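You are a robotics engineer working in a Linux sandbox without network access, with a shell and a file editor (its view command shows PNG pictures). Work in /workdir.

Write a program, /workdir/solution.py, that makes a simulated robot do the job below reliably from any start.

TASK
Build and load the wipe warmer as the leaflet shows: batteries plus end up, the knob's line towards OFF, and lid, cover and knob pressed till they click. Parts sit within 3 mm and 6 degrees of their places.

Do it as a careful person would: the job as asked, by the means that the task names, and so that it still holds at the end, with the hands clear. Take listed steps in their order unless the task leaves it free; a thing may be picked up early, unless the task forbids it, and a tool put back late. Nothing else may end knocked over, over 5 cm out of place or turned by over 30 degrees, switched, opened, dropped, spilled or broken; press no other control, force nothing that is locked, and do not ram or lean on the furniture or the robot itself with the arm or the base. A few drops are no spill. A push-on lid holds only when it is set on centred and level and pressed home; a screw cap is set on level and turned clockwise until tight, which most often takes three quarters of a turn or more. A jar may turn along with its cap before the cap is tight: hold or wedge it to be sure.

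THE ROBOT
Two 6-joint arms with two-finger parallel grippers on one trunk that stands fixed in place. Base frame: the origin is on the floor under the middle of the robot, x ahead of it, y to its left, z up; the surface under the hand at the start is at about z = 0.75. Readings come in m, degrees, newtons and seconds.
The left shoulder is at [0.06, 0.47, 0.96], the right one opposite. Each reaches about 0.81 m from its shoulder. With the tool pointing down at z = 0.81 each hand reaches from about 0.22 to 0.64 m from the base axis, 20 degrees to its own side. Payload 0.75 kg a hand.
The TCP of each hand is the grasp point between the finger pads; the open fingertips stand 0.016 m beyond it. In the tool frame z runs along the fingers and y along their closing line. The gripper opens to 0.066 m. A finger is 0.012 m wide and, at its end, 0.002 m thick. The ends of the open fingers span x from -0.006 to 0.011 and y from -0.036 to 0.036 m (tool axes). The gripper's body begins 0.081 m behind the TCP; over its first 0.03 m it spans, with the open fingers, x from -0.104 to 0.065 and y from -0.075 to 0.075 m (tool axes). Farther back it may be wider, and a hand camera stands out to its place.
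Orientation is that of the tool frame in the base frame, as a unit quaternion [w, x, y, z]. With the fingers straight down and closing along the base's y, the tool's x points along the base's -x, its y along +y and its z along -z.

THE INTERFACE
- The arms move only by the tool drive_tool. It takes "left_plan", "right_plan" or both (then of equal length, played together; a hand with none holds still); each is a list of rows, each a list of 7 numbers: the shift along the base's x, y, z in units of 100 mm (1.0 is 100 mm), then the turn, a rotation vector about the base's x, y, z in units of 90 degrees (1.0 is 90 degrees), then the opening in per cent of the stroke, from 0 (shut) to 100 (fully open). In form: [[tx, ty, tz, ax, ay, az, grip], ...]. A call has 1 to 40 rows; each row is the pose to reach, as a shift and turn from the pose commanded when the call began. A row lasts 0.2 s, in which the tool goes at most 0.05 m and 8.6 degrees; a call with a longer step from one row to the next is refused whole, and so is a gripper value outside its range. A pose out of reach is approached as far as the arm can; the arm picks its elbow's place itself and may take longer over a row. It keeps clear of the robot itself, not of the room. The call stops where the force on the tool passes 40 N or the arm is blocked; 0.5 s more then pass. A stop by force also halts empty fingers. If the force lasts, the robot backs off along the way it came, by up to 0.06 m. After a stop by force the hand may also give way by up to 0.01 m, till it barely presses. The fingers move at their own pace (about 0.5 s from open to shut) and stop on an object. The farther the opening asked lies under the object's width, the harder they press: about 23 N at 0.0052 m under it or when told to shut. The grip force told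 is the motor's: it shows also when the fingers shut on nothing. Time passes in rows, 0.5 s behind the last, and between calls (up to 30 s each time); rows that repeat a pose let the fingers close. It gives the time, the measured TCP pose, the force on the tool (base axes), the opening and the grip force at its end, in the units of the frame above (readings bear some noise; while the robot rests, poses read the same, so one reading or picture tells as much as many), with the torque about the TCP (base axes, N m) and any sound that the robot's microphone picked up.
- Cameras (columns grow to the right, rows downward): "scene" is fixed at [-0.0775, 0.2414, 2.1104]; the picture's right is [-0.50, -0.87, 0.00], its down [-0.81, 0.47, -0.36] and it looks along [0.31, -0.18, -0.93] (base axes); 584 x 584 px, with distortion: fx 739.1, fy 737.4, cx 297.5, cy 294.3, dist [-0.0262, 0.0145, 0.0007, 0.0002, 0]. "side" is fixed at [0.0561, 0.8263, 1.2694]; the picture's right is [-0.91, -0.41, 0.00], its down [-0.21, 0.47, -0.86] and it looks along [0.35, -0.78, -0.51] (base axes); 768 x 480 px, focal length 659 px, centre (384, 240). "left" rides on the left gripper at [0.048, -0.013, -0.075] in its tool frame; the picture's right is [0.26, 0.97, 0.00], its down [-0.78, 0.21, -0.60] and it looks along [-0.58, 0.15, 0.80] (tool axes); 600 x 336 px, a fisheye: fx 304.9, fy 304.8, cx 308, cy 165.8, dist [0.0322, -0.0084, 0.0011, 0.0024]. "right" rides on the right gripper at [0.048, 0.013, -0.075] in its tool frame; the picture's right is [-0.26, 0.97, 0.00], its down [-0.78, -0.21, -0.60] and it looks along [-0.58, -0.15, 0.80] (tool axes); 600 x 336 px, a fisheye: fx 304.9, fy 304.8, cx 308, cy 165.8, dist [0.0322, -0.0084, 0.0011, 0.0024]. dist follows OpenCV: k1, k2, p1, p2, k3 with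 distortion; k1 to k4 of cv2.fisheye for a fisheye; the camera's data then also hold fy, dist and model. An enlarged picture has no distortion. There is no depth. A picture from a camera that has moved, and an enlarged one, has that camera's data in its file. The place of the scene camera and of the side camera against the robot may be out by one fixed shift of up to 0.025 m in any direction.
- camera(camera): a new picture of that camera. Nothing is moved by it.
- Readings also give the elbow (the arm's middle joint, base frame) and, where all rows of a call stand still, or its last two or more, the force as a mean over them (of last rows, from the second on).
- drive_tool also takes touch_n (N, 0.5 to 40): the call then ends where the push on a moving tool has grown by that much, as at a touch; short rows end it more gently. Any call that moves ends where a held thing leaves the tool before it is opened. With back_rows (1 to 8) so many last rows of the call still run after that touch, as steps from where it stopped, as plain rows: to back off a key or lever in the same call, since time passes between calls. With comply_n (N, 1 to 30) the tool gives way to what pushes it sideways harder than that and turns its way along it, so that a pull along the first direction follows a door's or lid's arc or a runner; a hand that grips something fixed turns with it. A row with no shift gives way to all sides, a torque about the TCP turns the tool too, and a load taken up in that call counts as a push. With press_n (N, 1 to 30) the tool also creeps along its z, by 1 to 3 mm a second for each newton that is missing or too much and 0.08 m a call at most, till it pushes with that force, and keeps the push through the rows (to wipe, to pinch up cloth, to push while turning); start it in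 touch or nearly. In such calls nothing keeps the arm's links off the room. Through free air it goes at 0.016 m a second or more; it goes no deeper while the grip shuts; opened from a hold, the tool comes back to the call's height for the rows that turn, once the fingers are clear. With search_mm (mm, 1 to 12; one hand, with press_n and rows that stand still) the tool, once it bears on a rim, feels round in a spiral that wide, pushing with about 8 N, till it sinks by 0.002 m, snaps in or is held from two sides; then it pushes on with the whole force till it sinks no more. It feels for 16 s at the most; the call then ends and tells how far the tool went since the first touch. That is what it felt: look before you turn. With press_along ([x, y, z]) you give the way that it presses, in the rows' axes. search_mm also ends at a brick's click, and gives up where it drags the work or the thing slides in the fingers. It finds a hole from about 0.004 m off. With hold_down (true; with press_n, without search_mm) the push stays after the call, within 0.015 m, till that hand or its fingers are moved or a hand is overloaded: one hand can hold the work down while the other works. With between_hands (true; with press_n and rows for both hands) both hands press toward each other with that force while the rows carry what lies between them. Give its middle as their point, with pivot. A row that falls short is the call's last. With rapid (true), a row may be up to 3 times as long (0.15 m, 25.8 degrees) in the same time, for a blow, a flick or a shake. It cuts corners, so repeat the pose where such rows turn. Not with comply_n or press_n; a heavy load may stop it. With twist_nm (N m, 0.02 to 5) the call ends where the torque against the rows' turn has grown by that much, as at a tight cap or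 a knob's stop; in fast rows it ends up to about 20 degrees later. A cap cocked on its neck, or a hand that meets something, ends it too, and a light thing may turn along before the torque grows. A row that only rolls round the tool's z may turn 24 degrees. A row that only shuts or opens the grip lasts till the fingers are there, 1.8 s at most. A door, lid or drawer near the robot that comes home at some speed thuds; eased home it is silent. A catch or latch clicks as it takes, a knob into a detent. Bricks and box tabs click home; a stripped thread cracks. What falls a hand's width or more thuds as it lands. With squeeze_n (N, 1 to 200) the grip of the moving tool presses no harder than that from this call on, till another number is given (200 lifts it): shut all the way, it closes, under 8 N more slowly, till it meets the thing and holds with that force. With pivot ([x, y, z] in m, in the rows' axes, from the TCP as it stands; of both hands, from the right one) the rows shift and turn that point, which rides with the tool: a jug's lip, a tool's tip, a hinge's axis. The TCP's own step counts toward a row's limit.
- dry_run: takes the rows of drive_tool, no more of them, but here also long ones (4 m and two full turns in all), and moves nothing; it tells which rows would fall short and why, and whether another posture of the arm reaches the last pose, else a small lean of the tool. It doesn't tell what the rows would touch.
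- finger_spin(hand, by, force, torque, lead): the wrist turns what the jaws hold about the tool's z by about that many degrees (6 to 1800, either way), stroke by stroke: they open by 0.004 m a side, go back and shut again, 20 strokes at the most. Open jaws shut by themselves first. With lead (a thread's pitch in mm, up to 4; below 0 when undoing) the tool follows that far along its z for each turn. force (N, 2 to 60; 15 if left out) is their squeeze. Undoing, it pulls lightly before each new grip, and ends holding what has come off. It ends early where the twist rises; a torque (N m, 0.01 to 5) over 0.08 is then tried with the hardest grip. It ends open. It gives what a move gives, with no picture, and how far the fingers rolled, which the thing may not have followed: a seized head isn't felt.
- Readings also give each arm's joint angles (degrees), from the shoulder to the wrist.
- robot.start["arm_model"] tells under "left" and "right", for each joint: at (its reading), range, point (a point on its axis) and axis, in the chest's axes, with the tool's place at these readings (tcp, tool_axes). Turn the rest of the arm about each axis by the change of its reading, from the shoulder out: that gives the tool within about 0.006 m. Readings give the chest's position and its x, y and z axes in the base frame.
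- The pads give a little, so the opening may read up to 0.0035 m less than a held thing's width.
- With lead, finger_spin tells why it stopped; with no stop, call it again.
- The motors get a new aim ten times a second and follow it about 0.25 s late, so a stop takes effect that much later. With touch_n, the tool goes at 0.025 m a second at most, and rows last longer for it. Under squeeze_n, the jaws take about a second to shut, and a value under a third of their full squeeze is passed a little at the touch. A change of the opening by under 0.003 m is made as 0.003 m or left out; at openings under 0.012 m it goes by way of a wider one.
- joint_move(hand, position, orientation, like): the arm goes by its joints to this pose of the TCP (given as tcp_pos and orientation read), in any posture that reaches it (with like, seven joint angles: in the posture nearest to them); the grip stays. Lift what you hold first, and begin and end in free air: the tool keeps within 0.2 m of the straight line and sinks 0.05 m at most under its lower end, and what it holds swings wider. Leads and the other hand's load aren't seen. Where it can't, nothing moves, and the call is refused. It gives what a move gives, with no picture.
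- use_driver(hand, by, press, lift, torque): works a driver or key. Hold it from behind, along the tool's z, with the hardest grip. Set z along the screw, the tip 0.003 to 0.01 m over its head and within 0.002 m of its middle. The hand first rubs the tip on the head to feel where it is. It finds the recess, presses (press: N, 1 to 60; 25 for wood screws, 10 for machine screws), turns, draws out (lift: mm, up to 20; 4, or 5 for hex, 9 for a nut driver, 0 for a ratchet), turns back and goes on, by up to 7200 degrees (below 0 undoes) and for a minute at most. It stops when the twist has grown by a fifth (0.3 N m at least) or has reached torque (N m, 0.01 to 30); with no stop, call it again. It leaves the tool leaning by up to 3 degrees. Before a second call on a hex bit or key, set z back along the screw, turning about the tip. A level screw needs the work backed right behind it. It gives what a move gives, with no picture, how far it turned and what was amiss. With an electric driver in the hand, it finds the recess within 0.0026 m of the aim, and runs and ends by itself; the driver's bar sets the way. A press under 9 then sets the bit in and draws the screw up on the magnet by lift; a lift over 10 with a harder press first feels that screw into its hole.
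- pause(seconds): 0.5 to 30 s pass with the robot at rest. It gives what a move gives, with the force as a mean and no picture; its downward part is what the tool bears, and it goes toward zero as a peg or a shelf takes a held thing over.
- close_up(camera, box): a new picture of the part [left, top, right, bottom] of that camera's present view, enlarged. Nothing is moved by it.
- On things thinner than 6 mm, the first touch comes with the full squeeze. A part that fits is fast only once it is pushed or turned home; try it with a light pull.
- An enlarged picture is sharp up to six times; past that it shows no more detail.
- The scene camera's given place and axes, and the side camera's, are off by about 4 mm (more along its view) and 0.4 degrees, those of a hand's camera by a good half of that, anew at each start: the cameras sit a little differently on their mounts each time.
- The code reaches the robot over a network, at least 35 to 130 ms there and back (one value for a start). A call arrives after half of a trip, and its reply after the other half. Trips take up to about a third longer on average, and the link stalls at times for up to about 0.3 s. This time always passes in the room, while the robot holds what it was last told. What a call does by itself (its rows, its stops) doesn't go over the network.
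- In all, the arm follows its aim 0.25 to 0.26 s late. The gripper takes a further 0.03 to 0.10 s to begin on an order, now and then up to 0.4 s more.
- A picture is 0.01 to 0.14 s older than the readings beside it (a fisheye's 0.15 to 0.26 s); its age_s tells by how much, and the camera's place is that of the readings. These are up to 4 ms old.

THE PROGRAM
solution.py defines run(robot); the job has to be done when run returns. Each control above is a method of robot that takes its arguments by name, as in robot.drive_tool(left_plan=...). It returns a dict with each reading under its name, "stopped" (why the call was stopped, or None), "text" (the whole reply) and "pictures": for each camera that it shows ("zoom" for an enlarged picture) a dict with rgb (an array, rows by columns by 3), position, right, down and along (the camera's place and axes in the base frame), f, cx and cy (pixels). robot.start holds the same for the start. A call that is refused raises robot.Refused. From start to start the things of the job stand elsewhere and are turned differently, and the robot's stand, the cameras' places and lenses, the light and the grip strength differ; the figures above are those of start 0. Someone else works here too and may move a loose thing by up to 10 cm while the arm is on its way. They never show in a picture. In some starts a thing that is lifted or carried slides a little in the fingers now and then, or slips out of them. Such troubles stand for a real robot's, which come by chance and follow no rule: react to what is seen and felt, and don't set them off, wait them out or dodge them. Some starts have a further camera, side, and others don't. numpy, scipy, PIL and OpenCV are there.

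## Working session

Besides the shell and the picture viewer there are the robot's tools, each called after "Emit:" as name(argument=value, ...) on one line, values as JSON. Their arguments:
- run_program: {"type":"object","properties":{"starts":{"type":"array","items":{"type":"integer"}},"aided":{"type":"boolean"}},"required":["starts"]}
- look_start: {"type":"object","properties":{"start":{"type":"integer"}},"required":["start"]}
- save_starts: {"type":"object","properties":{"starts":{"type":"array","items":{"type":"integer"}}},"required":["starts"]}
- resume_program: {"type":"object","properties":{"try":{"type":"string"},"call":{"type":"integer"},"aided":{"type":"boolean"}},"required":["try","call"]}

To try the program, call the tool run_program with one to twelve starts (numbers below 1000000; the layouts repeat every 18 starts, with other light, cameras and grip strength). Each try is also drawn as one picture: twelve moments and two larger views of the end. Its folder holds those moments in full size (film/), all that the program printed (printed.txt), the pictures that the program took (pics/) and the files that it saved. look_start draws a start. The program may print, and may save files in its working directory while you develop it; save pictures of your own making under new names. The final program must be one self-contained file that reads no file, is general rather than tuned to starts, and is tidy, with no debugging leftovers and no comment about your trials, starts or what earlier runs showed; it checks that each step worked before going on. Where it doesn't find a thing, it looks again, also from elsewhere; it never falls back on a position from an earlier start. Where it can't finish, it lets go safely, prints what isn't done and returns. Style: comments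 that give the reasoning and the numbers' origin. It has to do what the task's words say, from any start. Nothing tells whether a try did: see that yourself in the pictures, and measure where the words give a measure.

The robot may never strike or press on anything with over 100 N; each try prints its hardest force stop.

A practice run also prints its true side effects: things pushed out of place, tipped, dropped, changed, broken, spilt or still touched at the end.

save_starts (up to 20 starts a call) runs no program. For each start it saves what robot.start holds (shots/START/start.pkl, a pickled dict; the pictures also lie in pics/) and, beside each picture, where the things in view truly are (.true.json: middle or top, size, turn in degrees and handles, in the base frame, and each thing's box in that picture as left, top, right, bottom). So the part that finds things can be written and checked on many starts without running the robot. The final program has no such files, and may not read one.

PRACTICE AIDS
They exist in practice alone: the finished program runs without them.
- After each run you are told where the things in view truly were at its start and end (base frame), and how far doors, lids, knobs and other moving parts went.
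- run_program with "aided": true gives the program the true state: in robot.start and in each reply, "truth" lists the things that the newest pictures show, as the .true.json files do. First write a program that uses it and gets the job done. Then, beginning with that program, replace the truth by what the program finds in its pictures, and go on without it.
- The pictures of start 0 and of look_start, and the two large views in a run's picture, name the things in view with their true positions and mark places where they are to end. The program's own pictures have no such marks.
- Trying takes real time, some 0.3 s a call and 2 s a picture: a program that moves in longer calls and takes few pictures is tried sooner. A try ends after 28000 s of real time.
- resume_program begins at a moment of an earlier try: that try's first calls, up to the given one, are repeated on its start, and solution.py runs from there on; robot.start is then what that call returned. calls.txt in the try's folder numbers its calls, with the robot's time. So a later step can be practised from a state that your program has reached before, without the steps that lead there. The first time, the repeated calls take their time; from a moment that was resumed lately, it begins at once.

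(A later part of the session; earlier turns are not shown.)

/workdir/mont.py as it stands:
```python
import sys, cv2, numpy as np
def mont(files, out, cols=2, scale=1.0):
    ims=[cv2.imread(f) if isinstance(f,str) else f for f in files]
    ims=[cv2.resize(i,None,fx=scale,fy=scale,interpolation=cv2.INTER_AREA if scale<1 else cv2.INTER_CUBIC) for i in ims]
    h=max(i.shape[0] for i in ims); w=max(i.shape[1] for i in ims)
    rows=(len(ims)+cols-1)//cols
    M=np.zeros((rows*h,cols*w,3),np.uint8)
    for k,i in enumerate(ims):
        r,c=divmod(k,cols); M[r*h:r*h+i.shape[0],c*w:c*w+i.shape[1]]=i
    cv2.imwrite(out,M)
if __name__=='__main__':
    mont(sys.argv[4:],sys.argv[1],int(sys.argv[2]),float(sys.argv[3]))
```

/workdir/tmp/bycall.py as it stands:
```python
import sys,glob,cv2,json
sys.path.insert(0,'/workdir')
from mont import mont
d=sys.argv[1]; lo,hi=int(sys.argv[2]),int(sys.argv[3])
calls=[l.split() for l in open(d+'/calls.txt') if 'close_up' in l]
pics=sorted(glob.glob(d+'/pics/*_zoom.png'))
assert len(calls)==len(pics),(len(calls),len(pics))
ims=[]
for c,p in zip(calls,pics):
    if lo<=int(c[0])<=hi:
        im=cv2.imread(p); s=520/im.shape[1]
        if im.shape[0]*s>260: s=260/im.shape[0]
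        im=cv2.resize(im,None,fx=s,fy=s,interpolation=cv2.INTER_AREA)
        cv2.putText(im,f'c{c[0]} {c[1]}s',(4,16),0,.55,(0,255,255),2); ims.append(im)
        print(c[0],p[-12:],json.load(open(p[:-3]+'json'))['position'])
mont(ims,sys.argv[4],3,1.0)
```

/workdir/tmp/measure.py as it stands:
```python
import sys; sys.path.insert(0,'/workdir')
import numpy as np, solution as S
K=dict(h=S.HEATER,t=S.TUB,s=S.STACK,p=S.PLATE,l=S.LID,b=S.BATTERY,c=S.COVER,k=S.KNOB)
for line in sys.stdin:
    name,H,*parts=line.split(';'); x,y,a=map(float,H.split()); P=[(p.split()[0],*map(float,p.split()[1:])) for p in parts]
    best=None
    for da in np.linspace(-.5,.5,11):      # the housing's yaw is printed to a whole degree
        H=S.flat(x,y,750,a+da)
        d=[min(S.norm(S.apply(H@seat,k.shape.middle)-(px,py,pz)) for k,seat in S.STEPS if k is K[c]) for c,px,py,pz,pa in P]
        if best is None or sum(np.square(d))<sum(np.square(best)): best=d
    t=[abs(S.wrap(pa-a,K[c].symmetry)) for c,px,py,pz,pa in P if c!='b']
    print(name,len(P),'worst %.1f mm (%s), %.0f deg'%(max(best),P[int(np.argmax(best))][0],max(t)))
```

Emit:
run_program(starts=[198,199,200,201,202,203,204,205,206,207,208,209])

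```text
start 198: the program ran to its end; ended at 670 s after 336 calls; force stops 0; side effects: none; picture: runs/045_start198/film.png
truly, at the start (base frame, m): warmer housing middle [0.378, 0.006, 0.788], turned 6.0 degrees; heater plate middle [0.353, 0.368, 0.767], turned -93.0 degrees; twin tub middle [0.473, 0.359, 0.776], turned 89.0 degrees; wipe stack middle [0.345, 0.236, 0.769], turned -93.0 degrees; press plate middle [0.288, -0.33, 0.761], turned -98.0 degrees; wipe stack middle [0.485, 0.228, 0.769], turned -93.0 degrees; press plate middle [0.426, -0.35, 0.761], turned -98.0 degrees; battery middle [0.281, -0.139, 0.779], turned -98.0 degrees; battery middle [0.345, -0.148, 0.779], turned -98.0 degrees; warmer lid middle [0.448, -0.216, 0.77], turned -98.0 degrees; battery cover middle [0.301, -0.204, 0.764], turned -98.0 degrees; heat knob middle [0.292, -0.267, 0.763], turned -98.0 degrees; parts tray middle [0.37, -0.253, 0.757], turned -98.0 degrees; navy bottle lid middle [0.77, -0.374, 0.922], turned to -0.0 degrees (shut 0.0, open 150.0); wet wipe middle [0.659, -0.288, 0.759], its own corners [[0.671, -0.269, 0.756], [0.707, -0.249, 0.753], [0.607, -0.331, 0.772], [0.615, -0.344, 0.75]], 27% lying open; parts tray middle [0.42, 0.314, 0.757], turned -93.0 degrees
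truly, at the end (base frame, m): warmer housing middle [0.329, -0.037, 0.788], turned -5.0 degrees; heater plate middle [0.292, -0.034, 0.771], turned 175.0 degrees; twin tub middle [0.291, -0.033, 0.784], turned -6.0 degrees; wipe stack middle [0.327, -0.038, 0.781], turned 174.0 degrees; press plate middle [0.326, -0.038, 0.803], turned -5.0 degrees; wipe stack middle [0.256, -0.029, 0.781], turned 174.0 degrees; press plate middle [0.257, -0.029, 0.803], turned -5.0 degrees; battery middle [0.407, -0.009, 0.803], turned -81.0 degrees; battery middle [0.403, -0.04, 0.803], turned -85.0 degrees; warmer lid middle [0.291, -0.033, 0.824], turned -5.0 degrees; battery cover middle [0.405, -0.024, 0.824], turned -6.0 degrees; heat knob middle [0.4, -0.08, 0.823], turned -5.0 degrees
truly, parts that move: navy bottle lid turns from 0 (shut) to 150 (open) degrees: -0 at the start, -0 to -0 on the way, -0 at the end; yellow bottle lid turns from 0 (shut) to 150 (open) degrees: -0 at the start, -0 to -0 on the way, -0 at the end; cream bottle lid turns from 0 (shut) to 150 (open) degrees: -0 at the start, -0 to -0 on the way, -0 at the end
The wipe warmer is built and loaded.

start 199: the program ran to its end; ended at 758 s after 384 calls; force stops 0; side effects: none; picture: runs/045_start199/film.png
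truly, at the start (base frame, m): warmer housing middle [0.411, 0.016, 0.788], turned 108.0 degrees; heater plate middle [0.305, 0.369, 0.767], turned -90.0 degrees; twin tub middle [0.445, 0.369, 0.776], turned -90.0 degrees; wipe stack middle [0.305, 0.237, 0.769], turned -90.0 degrees; press plate middle [0.315, -0.377, 0.761], turned -92.0 degrees; wipe stack middle [0.445, 0.237, 0.769], turned -90.0 degrees; press plate middle [0.454, -0.382, 0.761], turned -92.0 degrees; battery middle [0.287, -0.188, 0.779], turned -92.0 degrees; battery middle [0.352, -0.19, 0.779], turned -92.0 degrees; warmer lid middle [0.462, -0.246, 0.77], turned -92.0 degrees; battery cover middle [0.314, -0.251, 0.764], turned -92.0 degrees; heat knob middle [0.312, -0.314, 0.763], turned -92.0 degrees; parts tray middle [0.388, -0.292, 0.757], turned -92.0 degrees; wipe warmer leaflet middle [0.646, 0.025, 0.883], turned -88.0 degrees; parts tray middle [0.375, 0.319, 0.757], turned -90.0 degrees; wet wipe middle [0.678, -0.26, 0.759], its own corners [[0.689, -0.241, 0.756], [0.723, -0.217, 0.753], [0.631, -0.308, 0.772], [0.64, -0.321, 0.75]], 27% lying open
truly, at the end (base frame, m): warmer housing middle [0.337, 0.019, 0.788], turned 172.0 degrees; heater plate middle [0.375, 0.013, 0.771], turned 172.0 degrees; twin tub middle [0.375, 0.013, 0.784], turned 172.0 degrees; wipe stack middle [0.34, 0.017, 0.781], turned 171.0 degrees; press plate middle [0.409, 0.009, 0.803], turned -8.0 degrees; wipe stack middle [0.41, 0.007, 0.781], turned 171.0 degrees; press plate middle [0.339, 0.019, 0.803], turned -8.0 degrees; battery middle [0.257, -0.004, 0.803], turned -69.0 degrees; battery middle [0.262, 0.025, 0.803], turned -64.0 degrees; warmer lid middle [0.374, 0.014, 0.824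], turned -8.0 degrees; battery cover middle [0.259, 0.01, 0.824], turned -8.0 degrees; heat knob middle [0.268, 0.066, 0.823], turned 172.0 degrees
truly, parts that move: navy bottle lid turns from 0 (shut) to 150 (open) degrees: -0 at the start, -0 to -0 on the way, -0 at the end; navy bottle lid turns from 0 (shut) to 150 (open) degrees: -0 at the start, -0 to -0 on the way, -0 at the end; cream bottle lid turns from 0 (shut) to 150 (open) degrees: -0 at the start, -0 to -0 on the way, -0 at the end; navy bottle lid turns from 0 (shut) to 150 (open) degrees: -0 at the start, -0 to -0 on the way, -0 at the end
Battery, attempt 1: the battery is not where it was expected
The wipe warmer is built and loaded.

start 200: the program ran to its end; ended at 876 s after 457 calls; force stops 0; side effects: none; picture: runs/045_start200/film.png
truly, at the start (base frame, m): warmer housing middle [0.458, 0.069, 0.788], turned 38.0 degrees; heater plate middle [0.324, 0.425, 0.767], turned -77.0 degrees; twin tub middle [0.461, 0.456, 0.776], turned -77.0 degrees; wipe stack middle [0.353, 0.296, 0.769], turned -77.0 degrees; press plate middle [0.483, -0.307, 0.761], turned -76.0 degrees; wipe stack middle [0.49, 0.327, 0.769], turned -77.0 degrees; press plate middle [0.619, -0.273, 0.761], turned -76.0 degrees; battery middle [0.403, -0.134, 0.779], turned -76.0 degrees; battery middle [0.466, -0.118, 0.779], turned -76.0 degrees; warmer lid middle [0.587, -0.141, 0.77], turned -76.0 degrees; battery cover middle [0.447, -0.186, 0.764], turned -76.0 degrees; heat knob middle [0.463, -0.248, 0.763], turned -76.0 degrees; parts tray middle [0.529, -0.205, 0.757], turned -76.0 degrees; parts tray middle [0.404, 0.392, 0.757], turned -77.0 degrees
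truly, at the end (base frame, m): warmer housing middle [0.444, 0.035, 0.788], turned 173.0 degrees; heater plate middle [0.482, 0.03, 0.771], turned -7.0 degrees; twin tub middle [0.482, 0.03, 0.784], turned -7.0 degrees; wipe stack middle [0.448, 0.033, 0.781], turned -7.0 degrees; press plate middle [0.516, 0.025, 0.803], turned -7.0 degrees; wipe stack middle [0.516, 0.025, 0.781], turned -7.0 degrees; press plate middle [0.448, 0.035, 0.803], turned -7.0 degrees; battery middle [0.369, 0.039, 0.803], turned -57.0 degrees; battery middle [0.365, 0.01, 0.803], turned -74.0 degrees; warmer lid middle [0.481, 0.031, 0.824], turned -6.0 degrees; battery cover middle [0.367, 0.024, 0.824], turned -6.0 degrees; heat knob middle [0.373, 0.08, 0.823], turned 174.0 degrees
truly, parts that move: yellow bottle lid turns from 0 (shut) to 150 (open) degrees: -0 at the start, -0 to -0 on the way, -0 at the end; cream bottle lid turns from 0 (shut) to 150 (open) degrees: -0 at the start, -0 to -0 on the way, -0 at the end
Heater plate, attempt 1: the heater plate is not where it was expected
The wipe warmer is built and loaded.

start 201: the program ran to its end; ended at 1320 s after 544 calls; force stops 0; side effects: none; picture: runs/045_start201/film.png
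truly, at the start (base frame, m): warmer housing middle [0.374, 0.049, 0.788], turned 114.0 degrees; heater plate middle [0.264, 0.38, 0.767], turned -83.0 degrees; twin tub middle [0.403, 0.396, 0.776], turned -83.0 degrees; wipe stack middle [0.279, 0.249, 0.769], turned -83.0 degrees; press plate middle [0.334, -0.327, 0.761], turned -84.0 degrees; wipe stack middle [0.418, 0.265, 0.769], turned -83.0 degrees; press plate middle [0.473, -0.311, 0.761], turned -84.0 degrees; battery middle [0.278, -0.144, 0.779], turned -84.0 degrees; battery middle [0.343, -0.137, 0.779], turned -84.0 degrees; warmer lid middle [0.46, -0.176, 0.77], turned -84.0 degrees; battery cover middle [0.315, -0.202, 0.764], turned -84.0 degrees; heat knob middle [0.322, -0.265, 0.763], turned -84.0 degrees; parts tray middle [0.394, -0.231, 0.757], turned -84.0 degrees; wipe warmer leaflet middle [0.622, 0.069, 0.883], turned -83.0 degrees; parts tray middle [0.339, 0.339, 0.757], turned -83.0 degrees; yellow bottle lid middle [0.753, 0.141, 0.907], turned to -0.0 degrees (shut 0.0, open 150.0)
truly, at the end (base frame, m): warmer housing middle [0.329, 0.044, 0.788], turned 139.0 degrees; heater plate middle [0.357, 0.018, 0.771], turned -41.0 degrees; twin tub middle [0.357, 0.018, 0.784], turned -41.0 degrees; wipe stack middle [0.331, 0.043, 0.781], turned 138.0 degrees; press plate middle [0.331, 0.042, 0.803], turned -42.0 degrees; wipe stack middle [0.383, -0.003, 0.781], turned 139.0 degrees; press plate middle [0.384, -0.005, 0.803], turned -42.0 degrees; battery middle [0.25, 0.068, 0.803], turned -77.0 degrees; battery middle [0.268, 0.09, 0.803], turned -59.0 degrees; warmer lid middle [0.357, 0.019, 0.824], turned -41.0 degrees; battery cover middle [0.259, 0.079, 0.824],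 turned -42.0 degrees; heat knob middle [0.296, 0.12, 0.824], turned 139.0 degrees
truly, parts that move: yellow bottle lid turns from 0 (shut) to 150 (open) degrees: -0 at the start, -0 to -0 on the way, -0 at the end; navy bottle lid turns from 0 (shut) to 150 (open) degrees: -0 at the start, -0 to -0 on the way, -0 at the end
Battery, attempt 1: the battery is not where it was expected
Knob, attempt 1: the knob can't be set in as it is held
Knob, attempt 2: the knob sticks 5 mm over its seat
Knob, attempt 3: the knob can't be set in as it is held
Knob, attempt 4: the knob can't be set in as it is held
Knob, attempt 5: the knob sticks 5 mm over its seat
The wipe warmer is built and loaded.

start 202: the program ran to its end; ended at 735 s after 346 calls; force stops 0; side effects: none; picture: runs/045_start202/film.png
truly, at the start (base frame, m): warmer housing middle [0.439, -0.064, 0.788], turned 8.0 degrees; heater plate middle [0.486, 0.306, 0.767], turned -106.0 degrees; twin tub middle [0.621, 0.267, 0.776], turned -106.0 degrees; wipe stack middle [0.45, 0.179, 0.769], turned -106.0 degrees; press plate middle [0.301, -0.447, 0.761], turned -107.0 degrees; wipe stack middle [0.585, 0.14, 0.769], turned -106.0 degrees; press plate middle [0.435, -0.489, 0.761], turned -107.0 degrees; battery middle [0.324, -0.257, 0.779], turned -107.0 degrees; battery middle [0.386, -0.276, 0.779], turned -107.0 degrees; warmer lid middle [0.477, -0.359, 0.77], turned -107.0 degrees; battery cover middle [0.334, -0.325, 0.764], turned -107.0 degrees; heat knob middle [0.315, -0.385, 0.763], turned -107.0 degrees; parts tray middle [0.394, -0.384, 0.757], turned -107.0 degrees; parts tray middle [0.54, 0.239, 0.757], turned -106.0 degrees; wet wipe middle [0.678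, -0.427, 0.759], its own corners [[0.694, -0.411, 0.756], [0.733, -0.397, 0.753], [0.62, -0.46, 0.772], [0.625, -0.475, 0.75]], 27% lying open; navy bottle lid middle [0.773, -0.531, 0.922], turned to -0.0 degrees (shut 0.0, open 150.0)
truly, at the end (base frame, m): warmer housing middle [0.415, -0.086, 0.788], turned -5.0 degrees; heater plate middle [0.378, -0.083, 0.771], turned 175.0 degrees; twin tub middle [0.377, -0.083, 0.784], turned 175.0 degrees; wipe stack middle [0.342, -0.08, 0.781], turned 176.0 degrees; press plate middle [0.412, -0.085, 0.803], turned -5.0 degrees; wipe stack middle [0.412, -0.085, 0.781], turned 175.0 degrees; press plate middle [0.342, -0.079, 0.803], turned -5.0 degrees; battery middle [0.493, -0.057, 0.803], turned -92.0 degrees; battery middle [0.491, -0.087, 0.803], turned -87.0 degrees; warmer lid middle [0.377, -0.083, 0.824], turned -5.0 degrees; battery cover middle [0.491, -0.072, 0.824], turned -5.0 degrees; heat knob middle [0.487, -0.128, 0.823], turned -4.0 degrees
truly, parts that move: navy bottle lid turns from 0 (shut) to 150 (open) degrees: -0 at the start, -0 to -0 on the way, -0 at the end; navy bottle lid turns from 0 (shut) to 150 (open) degrees: -0 at the start, -0 to -0 on the way, -0 at the end; navy bottle lid turns from 0 (shut) to 150 (open) degrees: -0 at the start, -0 to -0 on the way, -0 at the end; yellow bottle lid turns from 0 (shut) to 150 (open) degrees: -0 at the start, -0 to -0 on the way, -0 at the end
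The wipe warmer is built and loaded.

start 203: the program ran to its end; ended at 662 s after 372 calls; force stops 0; side effects: none; picture: runs/045_start203/film.png
truly, at the start (base frame, m): warmer housing middle [0.482, -0.053, 0.788], turned -69.0 degrees; heater plate middle [0.455, 0.295, 0.767], turned -100.0 degrees; twin tub middle [0.592, 0.271, 0.776], turned -100.0 degrees; wipe stack middle [0.432, 0.165, 0.769], turned -100.0 degrees; press plate middle [0.328, -0.411, 0.761], turned -100.0 degrees; wipe stack middle [0.57, 0.141, 0.769], turned -100.0 degrees; press plate middle [0.466, -0.434, 0.761], turned -100.0 degrees; battery middle [0.325, -0.22, 0.779], turned -100.0 degrees; battery middle [0.389, -0.231, 0.779], turned -100.0 degrees; warmer lid middle [0.491, -0.301, 0.77], turned -100.0 degrees; battery cover middle [0.344, -0.286, 0.764], turned -100.0 degrees; heat knob middle [0.334, -0.348, 0.763], turned -100.0 degrees; parts tray middle [0.412, -0.336, 0.757], turned -100.0 degrees; parts tray middle [0.515, 0.234, 0.757], turned -100.0 degrees; wet wipe middle [0.685, -0.39, 0.759], its own corners [[0.7, -0.373, 0.756], [0.738, -0.357, 0.753], [0.629, -0.427, 0.772], [0.636, -0.441, 0.75]], 27% lying open
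truly, at the end (base frame, m): warmer housing middle [0.381, -0.048, 0.788], turned -99.0 degrees; heater plate middle [0.387, -0.011, 0.771], turned -99.0 degrees; twin tub middle [0.387, -0.011, 0.784], turned -99.0 degrees; wipe stack middle [0.393, 0.023, 0.781], turned -99.0 degrees; press plate middle [0.382, -0.045, 0.803], turned -99.0 degrees; wipe stack middle [0.381, -0.046, 0.781], turned -100.0 degrees; press plate middle [0.393, 0.024, 0.803], turned -99.0 degrees; battery middle [0.374, -0.124, 0.803], turned -86.0 degrees; battery middle [0.403, -0.128, 0.803], turned -123.0 degrees; warmer lid middle [0.387, -0.011, 0.824], turned -99.0 degrees; battery cover middle [0.389, -0.125, 0.824], turned -99.0 degrees; heat knob middle [0.334, -0.117, 0.823], turned -99.0 degrees
truly, parts that move: cream bottle lid turns from 0 (shut) to 150 (open) degrees: -0 at the start, -0 to -0 on the way, -0 at the end
The wipe warmer is built and loaded.

start 204: the program ran to its end; ended at 586 s after 338 calls; force stops 0; side effects: none; picture: runs/045_start204/film.png
truly, at the start (base frame, m): warmer housing middle [0.458, -0.042, 0.788], turned -131.0 degrees; heater plate middle [0.425, 0.327, 0.767], turned -99.0 degrees; twin tub middle [0.563, 0.306, 0.776], turned -99.0 degrees; wipe stack middle [0.405, 0.196, 0.769], turned -99.0 degrees; press plate middle [0.287, -0.415, 0.761], turned -102.0 degrees; wipe stack middle [0.544, 0.175, 0.769], turned -99.0 degrees; press plate middle [0.424, -0.444, 0.761], turned -102.0 degrees; battery middle [0.293, -0.223, 0.779], turned -102.0 degrees; battery middle [0.356, -0.237, 0.779], turned -102.0 degrees; warmer lid middle [0.455, -0.311, 0.77], turned -102.0 degrees; battery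 cover middle [0.309, -0.29, 0.764], turned -102.0 degrees; heat knob middle [0.296, -0.352, 0.763], turned -102.0 degrees; parts tray middle [0.374, -0.343, 0.757], turned -102.0 degrees; parts tray middle [0.487, 0.267, 0.757], turned -99.0 degrees
truly, at the end (base frame, m): warmer housing middle [0.353, -0.028, 0.788], turned -93.0 degrees; heater plate middle [0.354, 0.009, 0.771], turned -92.0 degrees; twin tub middle [0.354, 0.01, 0.784], turned -92.0 degrees; wipe stack middle [0.355, 0.046, 0.781], turned -92.0 degrees; press plate middle [0.354, -0.024, 0.803], turned -93.0 degrees; wipe stack middle [0.353, -0.025, 0.781], turned -93.0 degrees; press plate middle [0.356, 0.045, 0.803], turned -93.0 degrees; battery middle [0.384, -0.105, 0.803], turned -129.0 degrees; battery middle [0.354, -0.103, 0.803], turned -70.0 degrees; warmer lid middle [0.354, 0.01, 0.824], turned -93.0 degrees; battery cover middle [0.369, -0.104, 0.824], turned -93.0 degrees; heat knob middle [0.313, -0.101, 0.823], turned -93.0 degrees
truly, parts that move: yellow bottle lid turns from 0 (shut) to 150 (open) degrees: -0 at the start, -0 to -0 on the way, -0 at the end; cream bottle lid turns from 0 (shut) to 150 (open) degrees: -0 at the start, -0 to -0 on the way, -0 at the end
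The wipe warmer is built and loaded.

start 205: the program ran to its end; ended at 680 s after 373 calls; force stops 0; side effects: none; picture: runs/045_start205/film.png
truly, at the start (base frame, m): warmer housing middle [0.345, 0.128, 0.788], turned 61.0 degrees; heater plate middle [0.242, 0.45, 0.767], turned -78.0 degrees; twin tub middle [0.379, 0.48, 0.776], turned -78.0 degrees; wipe stack middle [0.27, 0.321, 0.769], turned -78.0 degrees; press plate middle [0.4, -0.307, 0.761], turned -77.0 degrees; wipe stack middle [0.407, 0.351, 0.769], turned -78.0 degrees; press plate middle [0.536, -0.276, 0.761], turned -77.0 degrees; battery middle [0.324, -0.132, 0.779], turned -77.0 degrees; battery middle [0.387, -0.117, 0.779], turned -77.0 degrees; warmer lid middle [0.508, -0.143, 0.77], turned -77.0 degrees; battery cover middle [0.367, -0.186, 0.764], turned -77.0 degrees; heat knob middle [0.381, -0.247, 0.763], turned -77.0 degrees; parts tray middle [0.448, -0.206, 0.757], turned -77.0 degrees; wipe warmer leaflet middle [0.63, 0.177, 0.883], turned -78.0 degrees; parts tray middle [0.321, 0.416, 0.757], turned -78.0 degrees; wet wipe middle [0.715, -0.098, 0.759], its own corners [[0.722, -0.077, 0.756], [0.751, -0.047, 0.753], [0.677, -0.153, 0.772], [0.688, -0.164, 0.75]], 27% lying open
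truly, at the end (base frame, m): warmer housing middle [0.34, -0.02, 0.788], turned 10.0 degrees; heater plate middle [0.303, -0.027, 0.771], turned -169.0 degrees; twin tub middle [0.302, -0.027, 0.784], turned -169.0 degrees; wipe stack middle [0.337, -0.02, 0.781], turned -170.0 degrees; press plate middle [0.337, -0.021, 0.803], turned 11.0 degrees; wipe stack middle [0.267, -0.033, 0.781], turned -169.0 degrees; press plate middle [0.267, -0.032, 0.803], turned -169.0 degrees; battery middle [0.412, -0.002, 0.803], turned -92.0 degrees; battery middle [0.407, 0.027, 0.803], turned -68.0 degrees; warmer lid middle [0.303, -0.027, 0.824], turned 11.0 degrees; battery cover middle [0.41, 0.013, 0.824], turned 11.0 degrees; heat knob middle [0.42, -0.042, 0.823], turned 11.0 degrees
truly, parts that move: yellow bottle lid turns from 0 (shut) to 150 (open) degrees: -0 at the start, -0 to -0 on the way, -0 at the end; cream bottle lid turns from 0 (shut) to 150 (open) degrees: -0 at the start, -0 to -0 on the way, -0 at the end; navy bottle lid turns from 0 (shut) to 150 (open) degrees: -0 at the start, -0 to -0 on the way, -0 at the end
The wipe warmer is built and loaded.

start 206: the program ran to its end; ended at 776 s after 409 calls; force stops 0; side effects: none; picture: runs/045_start206/film.png
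truly, at the start (base frame, m): warmer housing middle [0.41, 0.105, 0.788], turned 88.0 degrees; heater plate middle [0.31, 0.468, 0.767], turned -79.0 degrees; twin tub middle [0.447, 0.495, 0.776], turned -79.0 degrees; wipe stack middle [0.335, 0.338, 0.769], turned -79.0 degrees; press plate middle [0.433, -0.281, 0.761], turned -80.0 degrees; wipe stack middle [0.472, 0.365, 0.769], turned -79.0 degrees; press plate middle [0.571, -0.255, 0.761], turned -80.0 degrees; battery middle [0.365, -0.102, 0.779], turned -80.0 degrees; battery middle [0.428, -0.09, 0.779], turned -80.0 degrees; warmer lid middle [0.548, -0.121, 0.77], turned -80.0 degrees; battery cover middle [0.405, -0.158, 0.764], turned -80.0 degrees; heat knob middle [0.417, -0.22, 0.763], turned -80.0 degrees; parts tray middle [0.486, -0.181, 0.757], turned -80.0 degrees
truly, at the end (base frame, m): warmer housing middle [0.398, 0.016, 0.788], turned -171.0 degrees; heater plate middle [0.435, 0.022, 0.771], turned 9.0 degrees; twin tub middle [0.436, 0.022, 0.784], turned 9.0 degrees; wipe stack middle [0.402, 0.016, 0.781], turned 8.0 degrees; press plate middle [0.471, 0.027, 0.803], turned 9.0 degrees; wipe stack middle [0.471, 0.027, 0.781], turned 8.0 degrees; press plate middle [0.401, 0.015, 0.803], turned 9.0 degrees; battery middle [0.324, 0.0, 0.803], turned -61.0 degrees; battery middle [0.329, -0.03, 0.803], turned -66.0 degrees; warmer lid middle [0.435, 0.022, 0.824], turned 9.0 degrees; battery cover middle [0.327, -0.015, 0.824], turned 9.0 degrees; heat knob middle [0.318, 0.04, 0.823], turned -171.0 degrees
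truly, parts that move: yellow bottle lid turns from 0 (shut) to 150 (open) degrees: -0 at the start, -0 to -0 on the way, -0 at the end; navy bottle lid turns from 0 (shut) to 150 (open) degrees: -0 at the start, -0 to -0 on the way, -0 at the end
Lid, attempt 1: stopped in row 8 (right hand): the held thing left the tool; the commanded pose is now the measured one
The wipe warmer is built and loaded.

start 207: the program ran to its end; ended at 764 s after 372 calls; force stops 0; side effects: none; picture: runs/045_start207/film.png
truly, at the start (base frame, m): warmer housing middle [0.385, 0.075, 0.788], turned 48.0 degrees; heater plate middle [0.271, 0.429, 0.767], turned -78.0 degrees; twin tub middle [0.408, 0.459, 0.776], turned -78.0 degrees; wipe stack middle [0.299, 0.3, 0.769], turned -78.0 degrees; press plate middle [0.427, -0.326, 0.761], turned -79.0 degrees; wipe stack middle [0.436, 0.329, 0.769], turned -78.0 degrees; press plate middle [0.564, -0.298, 0.761], turned -79.0 degrees; battery middle [0.356, -0.148, 0.779], turned -79.0 degrees; battery middle [0.42, -0.135, 0.779], turned -79.0 degrees; warmer lid middle [0.54, -0.165, 0.77], turned -79.0 degrees; battery cover middle [0.397, -0.203, 0.764], turned -79.0 degrees; heat knob middle [0.41, -0.265, 0.763], turned -79.0 degrees; parts tray middle [0.478, -0.226, 0.757], turned -79.0 degrees; parts tray middle [0.35, 0.395, 0.757], turned -78.0 degrees; wet wipe middle [0.753, -0.122, 0.759], its own corners [[0.761, -0.101, 0.756], [0.79, -0.072, 0.753], [0.714, -0.177, 0.772], [0.725, -0.188, 0.75]], 27% lying open
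truly, at the end (base frame, m): warmer housing middle [0.375, -0.025, 0.788], turned 6.0 degrees; heater plate middle [0.338, -0.028, 0.771], turned -174.0 degrees; twin tub middle [0.337, -0.028, 0.784], turned -174.0 degrees; wipe stack middle [0.371, -0.024, 0.781], turned -174.0 degrees; press plate middle [0.303, -0.031, 0.803], turned 6.0 degrees; wipe stack middle [0.303, -0.031, 0.781], turned -174.0 degrees; press plate middle [0.373, -0.023, 0.803], turned 6.0 degrees; battery middle [0.449, -0.012, 0.803], turned -84.0 degrees; battery middle [0.445, 0.018, 0.803], turned -42.0 degrees; warmer lid middle [0.337, -0.029, 0.824], turned 6.0 degrees; battery cover middle [0.447, 0.003, 0.824], turned 6.0 degrees; heat knob middle [0.453, -0.052, 0.823], turned 7.0 degrees
truly, parts that move: yellow bottle lid turns from 0 (shut) to 150 (open) degrees: -0 at the start, -0 to -0 on the way, -0 at the end; cream bottle lid turns from 0 (shut) to 150 (open) degrees: -0 at the start, -0 to -0 on the way, -0 at the end; navy bottle lid turns from 0 (shut) to 150 (open) degrees: -0 at the start, -0 to -0 on the way, -0 at the end
Wipe stack, attempt 1: the wipe stack is not where it was expected
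The wipe warmer is built and loaded.

start 208: the program ran to its end; ended at 766 s after 377 calls; force stops 0; side effects: none; picture: runs/045_start208/film.png
truly, at the start (base frame, m): warmer housing middle [0.459, 0.107, 0.788], turned -172.0 degrees; heater plate middle [0.362, 0.433, 0.767], turned -82.0 degrees; twin tub middle [0.501, 0.452, 0.776], turned -82.0 degrees; wipe stack middle [0.38, 0.302, 0.769], turned -82.0 degrees; press plate middle [0.458, -0.298, 0.761], turned -82.0 degrees; wipe stack middle [0.518, 0.321, 0.769], turned -82.0 degrees; press plate middle [0.596, -0.278, 0.761], turned -82.0 degrees; battery middle [0.396, -0.117, 0.779], turned -82.0 degrees; battery middle [0.46, -0.108, 0.779], turned -82.0 degrees; warmer lid middle [0.579, -0.143, 0.77], turned -82.0 degrees; battery cover middle [0.435, -0.175, 0.764], turned -82.0 degrees; heat knob middle [0.444, -0.237, 0.763], turned -82.0 degrees; parts tray middle [0.514, -0.201, 0.757], turned -82.0 degrees; parts tray middle [0.438, 0.393, 0.757], turned -82.0 degrees
truly, at the end (base frame, m): warmer housing middle [0.441, -0.003, 0.788], turned -172.0 degrees; heater plate middle [0.48, 0.002, 0.771], turned -172.0 degrees; twin tub middle [0.479, 0.002, 0.784], turned -172.0 degrees; wipe stack middle [0.444, -0.002, 0.781], turned -173.0 degrees; press plate middle [0.514, 0.006, 0.803], turned 8.0 degrees; wipe stack middle [0.513, 0.005, 0.781], turned -172.0 degrees; press plate middle [0.445, -0.003, 0.803], turned 8.0 degrees; battery middle [0.372, -0.048, 0.803], turned -51.0 degrees; battery middle [0.368, -0.018, 0.803], turned -47.0 degrees; warmer lid middle [0.479, 0.002, 0.824], turned 8.0 degrees; battery cover middle [0.37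, -0.033, 0.824], turned 8.0 degrees; heat knob middle [0.362, 0.022, 0.823], turned -172.0 degrees
truly, parts that move: yellow bottle lid turns from 0 (shut) to 150 (open) degrees: -0 at the start, -0 to -0 on the way, -0 at the end; cream bottle lid turns from 0 (shut) to 150 (open) degrees: -0 at the start, -0 to -0 on the way, -0 at the end; navy bottle lid turns from 0 (shut) to 150 (open) degrees: -0 at the start, -0 to -0 on the way, -0 at the end
Lid, attempt 1: the housing is not where it was expected
The wipe warmer is built and loaded.

start 209: the program ran to its end; ended at 721 s after 386 calls; force stops 0; side effects: none; picture: runs/045_start209/film.png
truly, at the start (base frame, m): warmer housing middle [0.466, -0.035, 0.788], turned -122.0 degrees; heater plate middle [0.423, 0.34, 0.767], turned -99.0 degrees; twin tub middle [0.561, 0.318, 0.776], turned -99.0 degrees; wipe stack middle [0.402, 0.21, 0.769], turned -99.0 degrees; press plate middle [0.284, -0.416, 0.761], turned -102.0 degrees; wipe stack middle [0.54, 0.187, 0.769], turned -99.0 degrees; press plate middle [0.421, -0.446, 0.761], turned -102.0 degrees; battery middle [0.29, -0.225, 0.779], turned -102.0 degrees; battery middle [0.353, -0.239, 0.779], turned -102.0 degrees; warmer lid middle [0.452, -0.314, 0.77], turned -102.0 degrees; battery cover middle [0.306, -0.292, 0.764], turned -102.0 degrees; heat knob middle [0.293, -0.354, 0.763], turned -102.0 degrees; parts tray middle [0.484, 0.28, 0.757], turned -99.0 degrees; wipe warmer leaflet middle [0.683, -0.056, 0.883], turned -99.0 degrees; parts tray middle [0.371, -0.345, 0.757], turned -102.0 degrees
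truly, at the end (base frame, m): warmer housing middle [0.351, -0.04, 0.788], turned -111.0 degrees; heater plate middle [0.365, -0.004, 0.771], turned -111.0 degrees; twin tub middle [0.363, -0.004, 0.784], turned -111.0 degrees; wipe stack middle [0.351, -0.036, 0.781], turned -112.0 degrees; press plate middle [0.376, 0.029, 0.803], turned -111.0 degrees; wipe stack middle [0.377, 0.029, 0.781], turned -111.0 degrees; press plate middle [0.351, -0.036, 0.803], turned -111.0 degrees; battery middle [0.357, -0.123, 0.803], turned -144.0 degrees; battery middle [0.328, -0.112, 0.803], turned -97.0 degrees; warmer lid middle [0.364, -0.004, 0.824], turned -110.0 degrees; battery cover middle [0.343, -0.117, 0.824], turned -111.0 degrees; heat knob middle [0.29, -0.097, 0.823], turned -111.0 degrees
truly, parts that move: yellow bottle lid turns from 0 (shut) to 150 (open) degrees: -0 at the start, -0 to -0 on the way, -0 at the end; cream bottle lid turns from 0 (shut) to 150 (open) degrees: -0 at the start, -0 to -0 on the way, -0 at the end; navy bottle lid turns from 0 (shut) to 150 (open) degrees: -0 at the start, -0 to -0 on the way, -0 at the end
Wipe stack, attempt 1: stopped in row 7 (left hand): the held thing left the tool; the commanded pose is now the measured one
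The wipe warmer is built and loaded.
```

```bash
cd /workdir; md5sum solution.py bak/final_045.py
python3 tmp/measure.py <<'E'
198;329 -37 -5;h 292 -34 771 175;t 291 -33 784 -6;s 327 -38 781 174;p 326 -38 803 -5;s 256 -29 781 174;p 257 -29 803 -5;b 407 -9 803 0;b 403 -40 803 0;l 291 -33 824 -5;c 405 -24 824 -6;k 400 -80 823 -5
199;337 19 172;h 375 13 771 172;t 375 13 784 172;s 340 17 781 171;p 409 9 803 -8;s 410 7 781 171;p 339 19 803 -8;b 257 -4 803 0;b 262 25 803 0;l 374 14 824 -8;c 259 10 824 -8;k 268 66 823 172
200;444 35 173;h 482 30 771 -7;t 482 30 784 -7;s 448 33 781 -7;p 516 25 803 -7;s 516 25 781 -7;p 448 35 803 -7;b 369 39 803 0;b 365 10 803 0;l 481 31 824 -6;c 367 24 824 -6;k 373 80 823 174
201;329 44 139;h 357 18 771 -41;t 357 18 784 -41;s 331 43 781 138;p 331 42 803 -42;s 383 -3 781 139;p 384 -5 803 -42;b 250 68 803 0;b 268 90 803 0;l 357 19 824 -41;c 259 79 824 -42;k 296 120 824 139
202;415 -86 -5;h 378 -83 771 175;t 377 -83 784 175;s 342 -80 781 176;p 412 -85 803 -5;s 412 -85 781 175;p 342 -79 803 -5;b 493 -57 803 0;b 491 -87 803 0;l 377 -83 824 -5;c 491 -72 824 -5;k 487 -128 823 -4
203;381 -48 -99;h 387 -11 771 -99;t 387 -11 784 -99;s 393 23 781 -99;p 382 -45 803 -99;s 381 -46 781 -100;p 393 24 803 -99;b 374 -124 803 0;b 403 -128 803 0;l 387 -11 824 -99;c 389 -125 824 -99;k 334 -117 823 -99
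204;353 -28 -93;h 354 9 771 -92;t 354 10 784 -92;s 355 46 781 -92;p 354 -24 803 -93;s 353 -25 781 -93;p 356 45 803 -93;b 384 -105 803 0;b 354 -103 803 0;l 354 10 824 -93;c 369 -104 824 -93;k 313 -101 823 -93
205;340 -20 10;h 303 -27 771 -169;t 302 -27 784 -169;s 337 -20 781 -170;p 337 -21 803 11;s 267 -33 781 -169;p 267 -32 803 -169;b 412 -2 803 0;b 407 27 803 0;l 303 -27 824 11;c 410 13 824 11;k 420 -42 823 11
206;398 16 -171;h 435 22 771 9;t 436 22 784 9;s 402 16 781 8;p 471 27 803 9;s 471 27 781 8;p 401 15 803 9;b 324 0 803 0;b 329 -30 803 0;l 435 22 824 9;c 327 -15 824 9;k 318 40 823 -171
207;375 -25 6;h 338 -28 771 -174;t 337 -28 784 -174;s 371 -24 781 -174;p 303 -31 803 6;s 303 -31 781 -174;p 373 -23 803 6;b 449 -12 803 0;b 445 18 803 0;l 337 -29 824 6;c 447 3 824 6;k 453 -52 823 7
208;441 -3 -172;h 480 2 771 -172;t 479 2 784 -172;s 444 -2 781 -173;p 514 6 803 8;s 513 5 781 -172;p 445 -3 803 8;b 372 -48 803 0;b 368 -18 803 0;l 479 2 824 8;c 370 -33 824 8;k 362 22 823 -172
209;351 -40 -111;h 365 -4 771 -111;t 363 -4 784 -111;s 351 -36 781 -112;p 376 29 803 -111;s 377 29 781 -111;p 351 -36 803 -111;b 357 -123 803 0;b 328 -112 803 0;l 364 -4 824 -110;c 343 -117 824 -111;k 290 -97 823 -111
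E
rm -rf __pycache__
awk '$1>335' runs/045_start201/calls.txt | awk '{printf "%s%s ", $1,substr($4,1,1)}'; echo
sed -i 's/^mont(ims,sys.argv\[4\],3,1.0)/mont(ims,sys.argv[4],int(sys.argv[5]) if len(sys.argv)>5 else 3,float(sys.argv[6]) if len(sys.argv)>6 else 1.0)/' tmp/bycall.py
python3 tmp/bycall.py runs/045_start201 330 544 tmp/s201.png 9 0.75 | awk '{printf "%s:%s%s%s ", $1,$3,$4,$5}'
```

```text
deb6286a2c664df7eb66124b7232d71c  solution.py
deb6286a2c664df7eb66124b7232d71c  bak/final_045.py
198 11 worst 1.6 mm (s), 1 deg
199 11 worst 1.7 mm (s), 1 deg
200 11 worst 2.0 mm (s), 1 deg
201 11 worst 1.7 mm (s), 1 deg
202 11 worst 1.0 mm (p), 1 deg
203 11 worst 1.3 mm (s), 1 deg
204 11 worst 1.7 mm (s), 1 deg
205 11 worst 1.3 mm (p), 1 deg
206 11 worst 1.4 mm (p), 1 deg
207 11 worst 2.5 mm (p), 1 deg
208 11 worst 1.8 mm (s), 1 deg
209 11 worst 1.7 mm (s), 1 deg
336d 337d 338d 339d 340d 341d 342c 343d 344d 345d 346d 347d 348d 349d 350c 351d 352c 353d 354c 355d 356d 357d 358d 359c 360d 361d 362d 363d 364d 365d 366d 367d 368c 369c 370c 371c 372d 373c 374d 375c 376d 377c 378d 379c 380d 381c 382d 383d 384d 385d 386c 387d 388c 389d 390d 391d 392d 393d 394d 395d 396d 397d 398d 399d 400d 401d 402d 403d 404d 405d 406c 407c 408c 409c 410d 411c 412d 413c 414d 415c 416d 417c 418d 419c 420d 421d 422d 423d 424c 425d 426d 427d 428d 429d 430d 431d 432d 433c 434c 435c 436c 437d 438c 439d 440c 441d 442c 443d 444c 445d 446c 447d 448d 449d 450d 451c 452d 453d 454d 455d 456d 457d 458d 459d 460c 461c 462c 463c 464d 465c 466d 467c 468d 469c 470d 471c 472d 473d 474d 475c 476d 477d 478d 479d 480d 481d 482c 483d 484c 485d 486d 487d 488d 489d 490d 491d 492d 493d 494d 495d 496d 497d 498d 499d 500d 501c 502c 503c 504c 505d 506c 507d 508c 509d 510c 511d 512c 513d 514d 515c 516d 517d 518d 519c 520d 521c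 522d 523d 524d 525c 526d 527c 528d 529c 530d 531c 532d 533c 534d 535d 536d 537d 538d 539d 540c 541d 542d 543c 544d 
332:[0.2147,0.0531,0.9417] 334:[0.2123,0.052,0.9228] 342:[0.2134,0.052,0.9077] 350:[0.2119,0.0487,0.9574] 352:[0.3009,-0.254,0.9205] 354:[0.299,-0.2532,0.8607] 359:[0.3196,0.124,0.9568] 368:[-0.0457,0.0136,1.7836] 369:[-0.0457,0.0136,1.7836] 370:[-0.0457,0.0136,1.7836] 371:[-0.0457,0.0136,1.7836] 373:[0.252,-0.2119,0.986] 375:[0.3036,-0.2761,1.0029] 377:[0.3573,-0.3436,0.9891] 379:[0.2932,-0.2629,0.9181] 381:[0.2882,-0.2617,0.8591] 386:[0.3174,0.1249,0.9593] 388:[0.3179,0.1263,0.9394] 406:[-0.0457,0.0136,1.7836] 407:[-0.0457,0.0136,1.7836] 408:[-0.0457,0.0136,1.7836] 409:[-0.0457,0.0136,1.7836] 411:[0.2539,-0.214,0.985] 413:[0.3065,-0.2795,1.0034] 415:[0.3584,-0.344,0.9862] 417:[0.2948,-0.2663,0.9174] 419:[0.2882,-0.263,0.8585] 424:[0.3176,0.1242,0.9557] 433:[-0.0457,0.0136,1.7836] 434:[-0.0457,0.0136,1.7836] 435:[-0.0457,0.0136,1.7836] 436:[-0.0457,0.0136,1.7836] 438:[0.2564,-0.2127,0.9856] 440:[0.308,-0.277,1.0045] 442:[0.3628,-0.3427,0.9881] 444:[0.2991,-0.2591,0.9206] 446:[0.2938,-0.2559,0.8589] 451:[0.3187,0.1244,0.9552] 460:[-0.0457,0.0136,1.7836] 461:[-0.0457,0.0136,1.7836] 462:[-0.0457,0.0136,1.7836] 463:[-0.0457,0.0136,1.7836] 465:[0.2577,-0.2108,0.9851] 467:[0.3102,-0.2757,1.0028] 469:[0.3617,-0.343,0.9884] 471:[0.3046,-0.2592,0.9212] 475:[0.2982,-0.256,0.8583] 482:[0.3141,0.1236,0.9564] 484:[0.3158,0.1254,0.9369] 501:[-0.0457,0.0136,1.7836] 502:[-0.0457,0.0136,1.7836] 503:[-0.0457,0.0136,1.7836] 504:[-0.0457,0.0136,1.7836] 506:[0.2626,-0.2079,0.9866] 508:[0.316,-0.2742,1.0044] 510:[0.3672,-0.3426,0.987] 512:[0.3951,-0.2815,0.9005] 515:[0.3993,-0.2775,0.8379] 519:[0.2411,0.0801,0.9294] 521:[0.2381,0.0813,0.9175] 525:[0.237,0.0842,0.8964] 527:[0.2383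,0.0832,0.8964] 529:[0.2384,0.0826,0.8968] 531:[0.239,0.0826,0.8971] 533:[0.2394,0.0828,0.8971] 540:[0.2385,0.0851,0.9634] 543:[0.2364,0.0791,0.984] 
```

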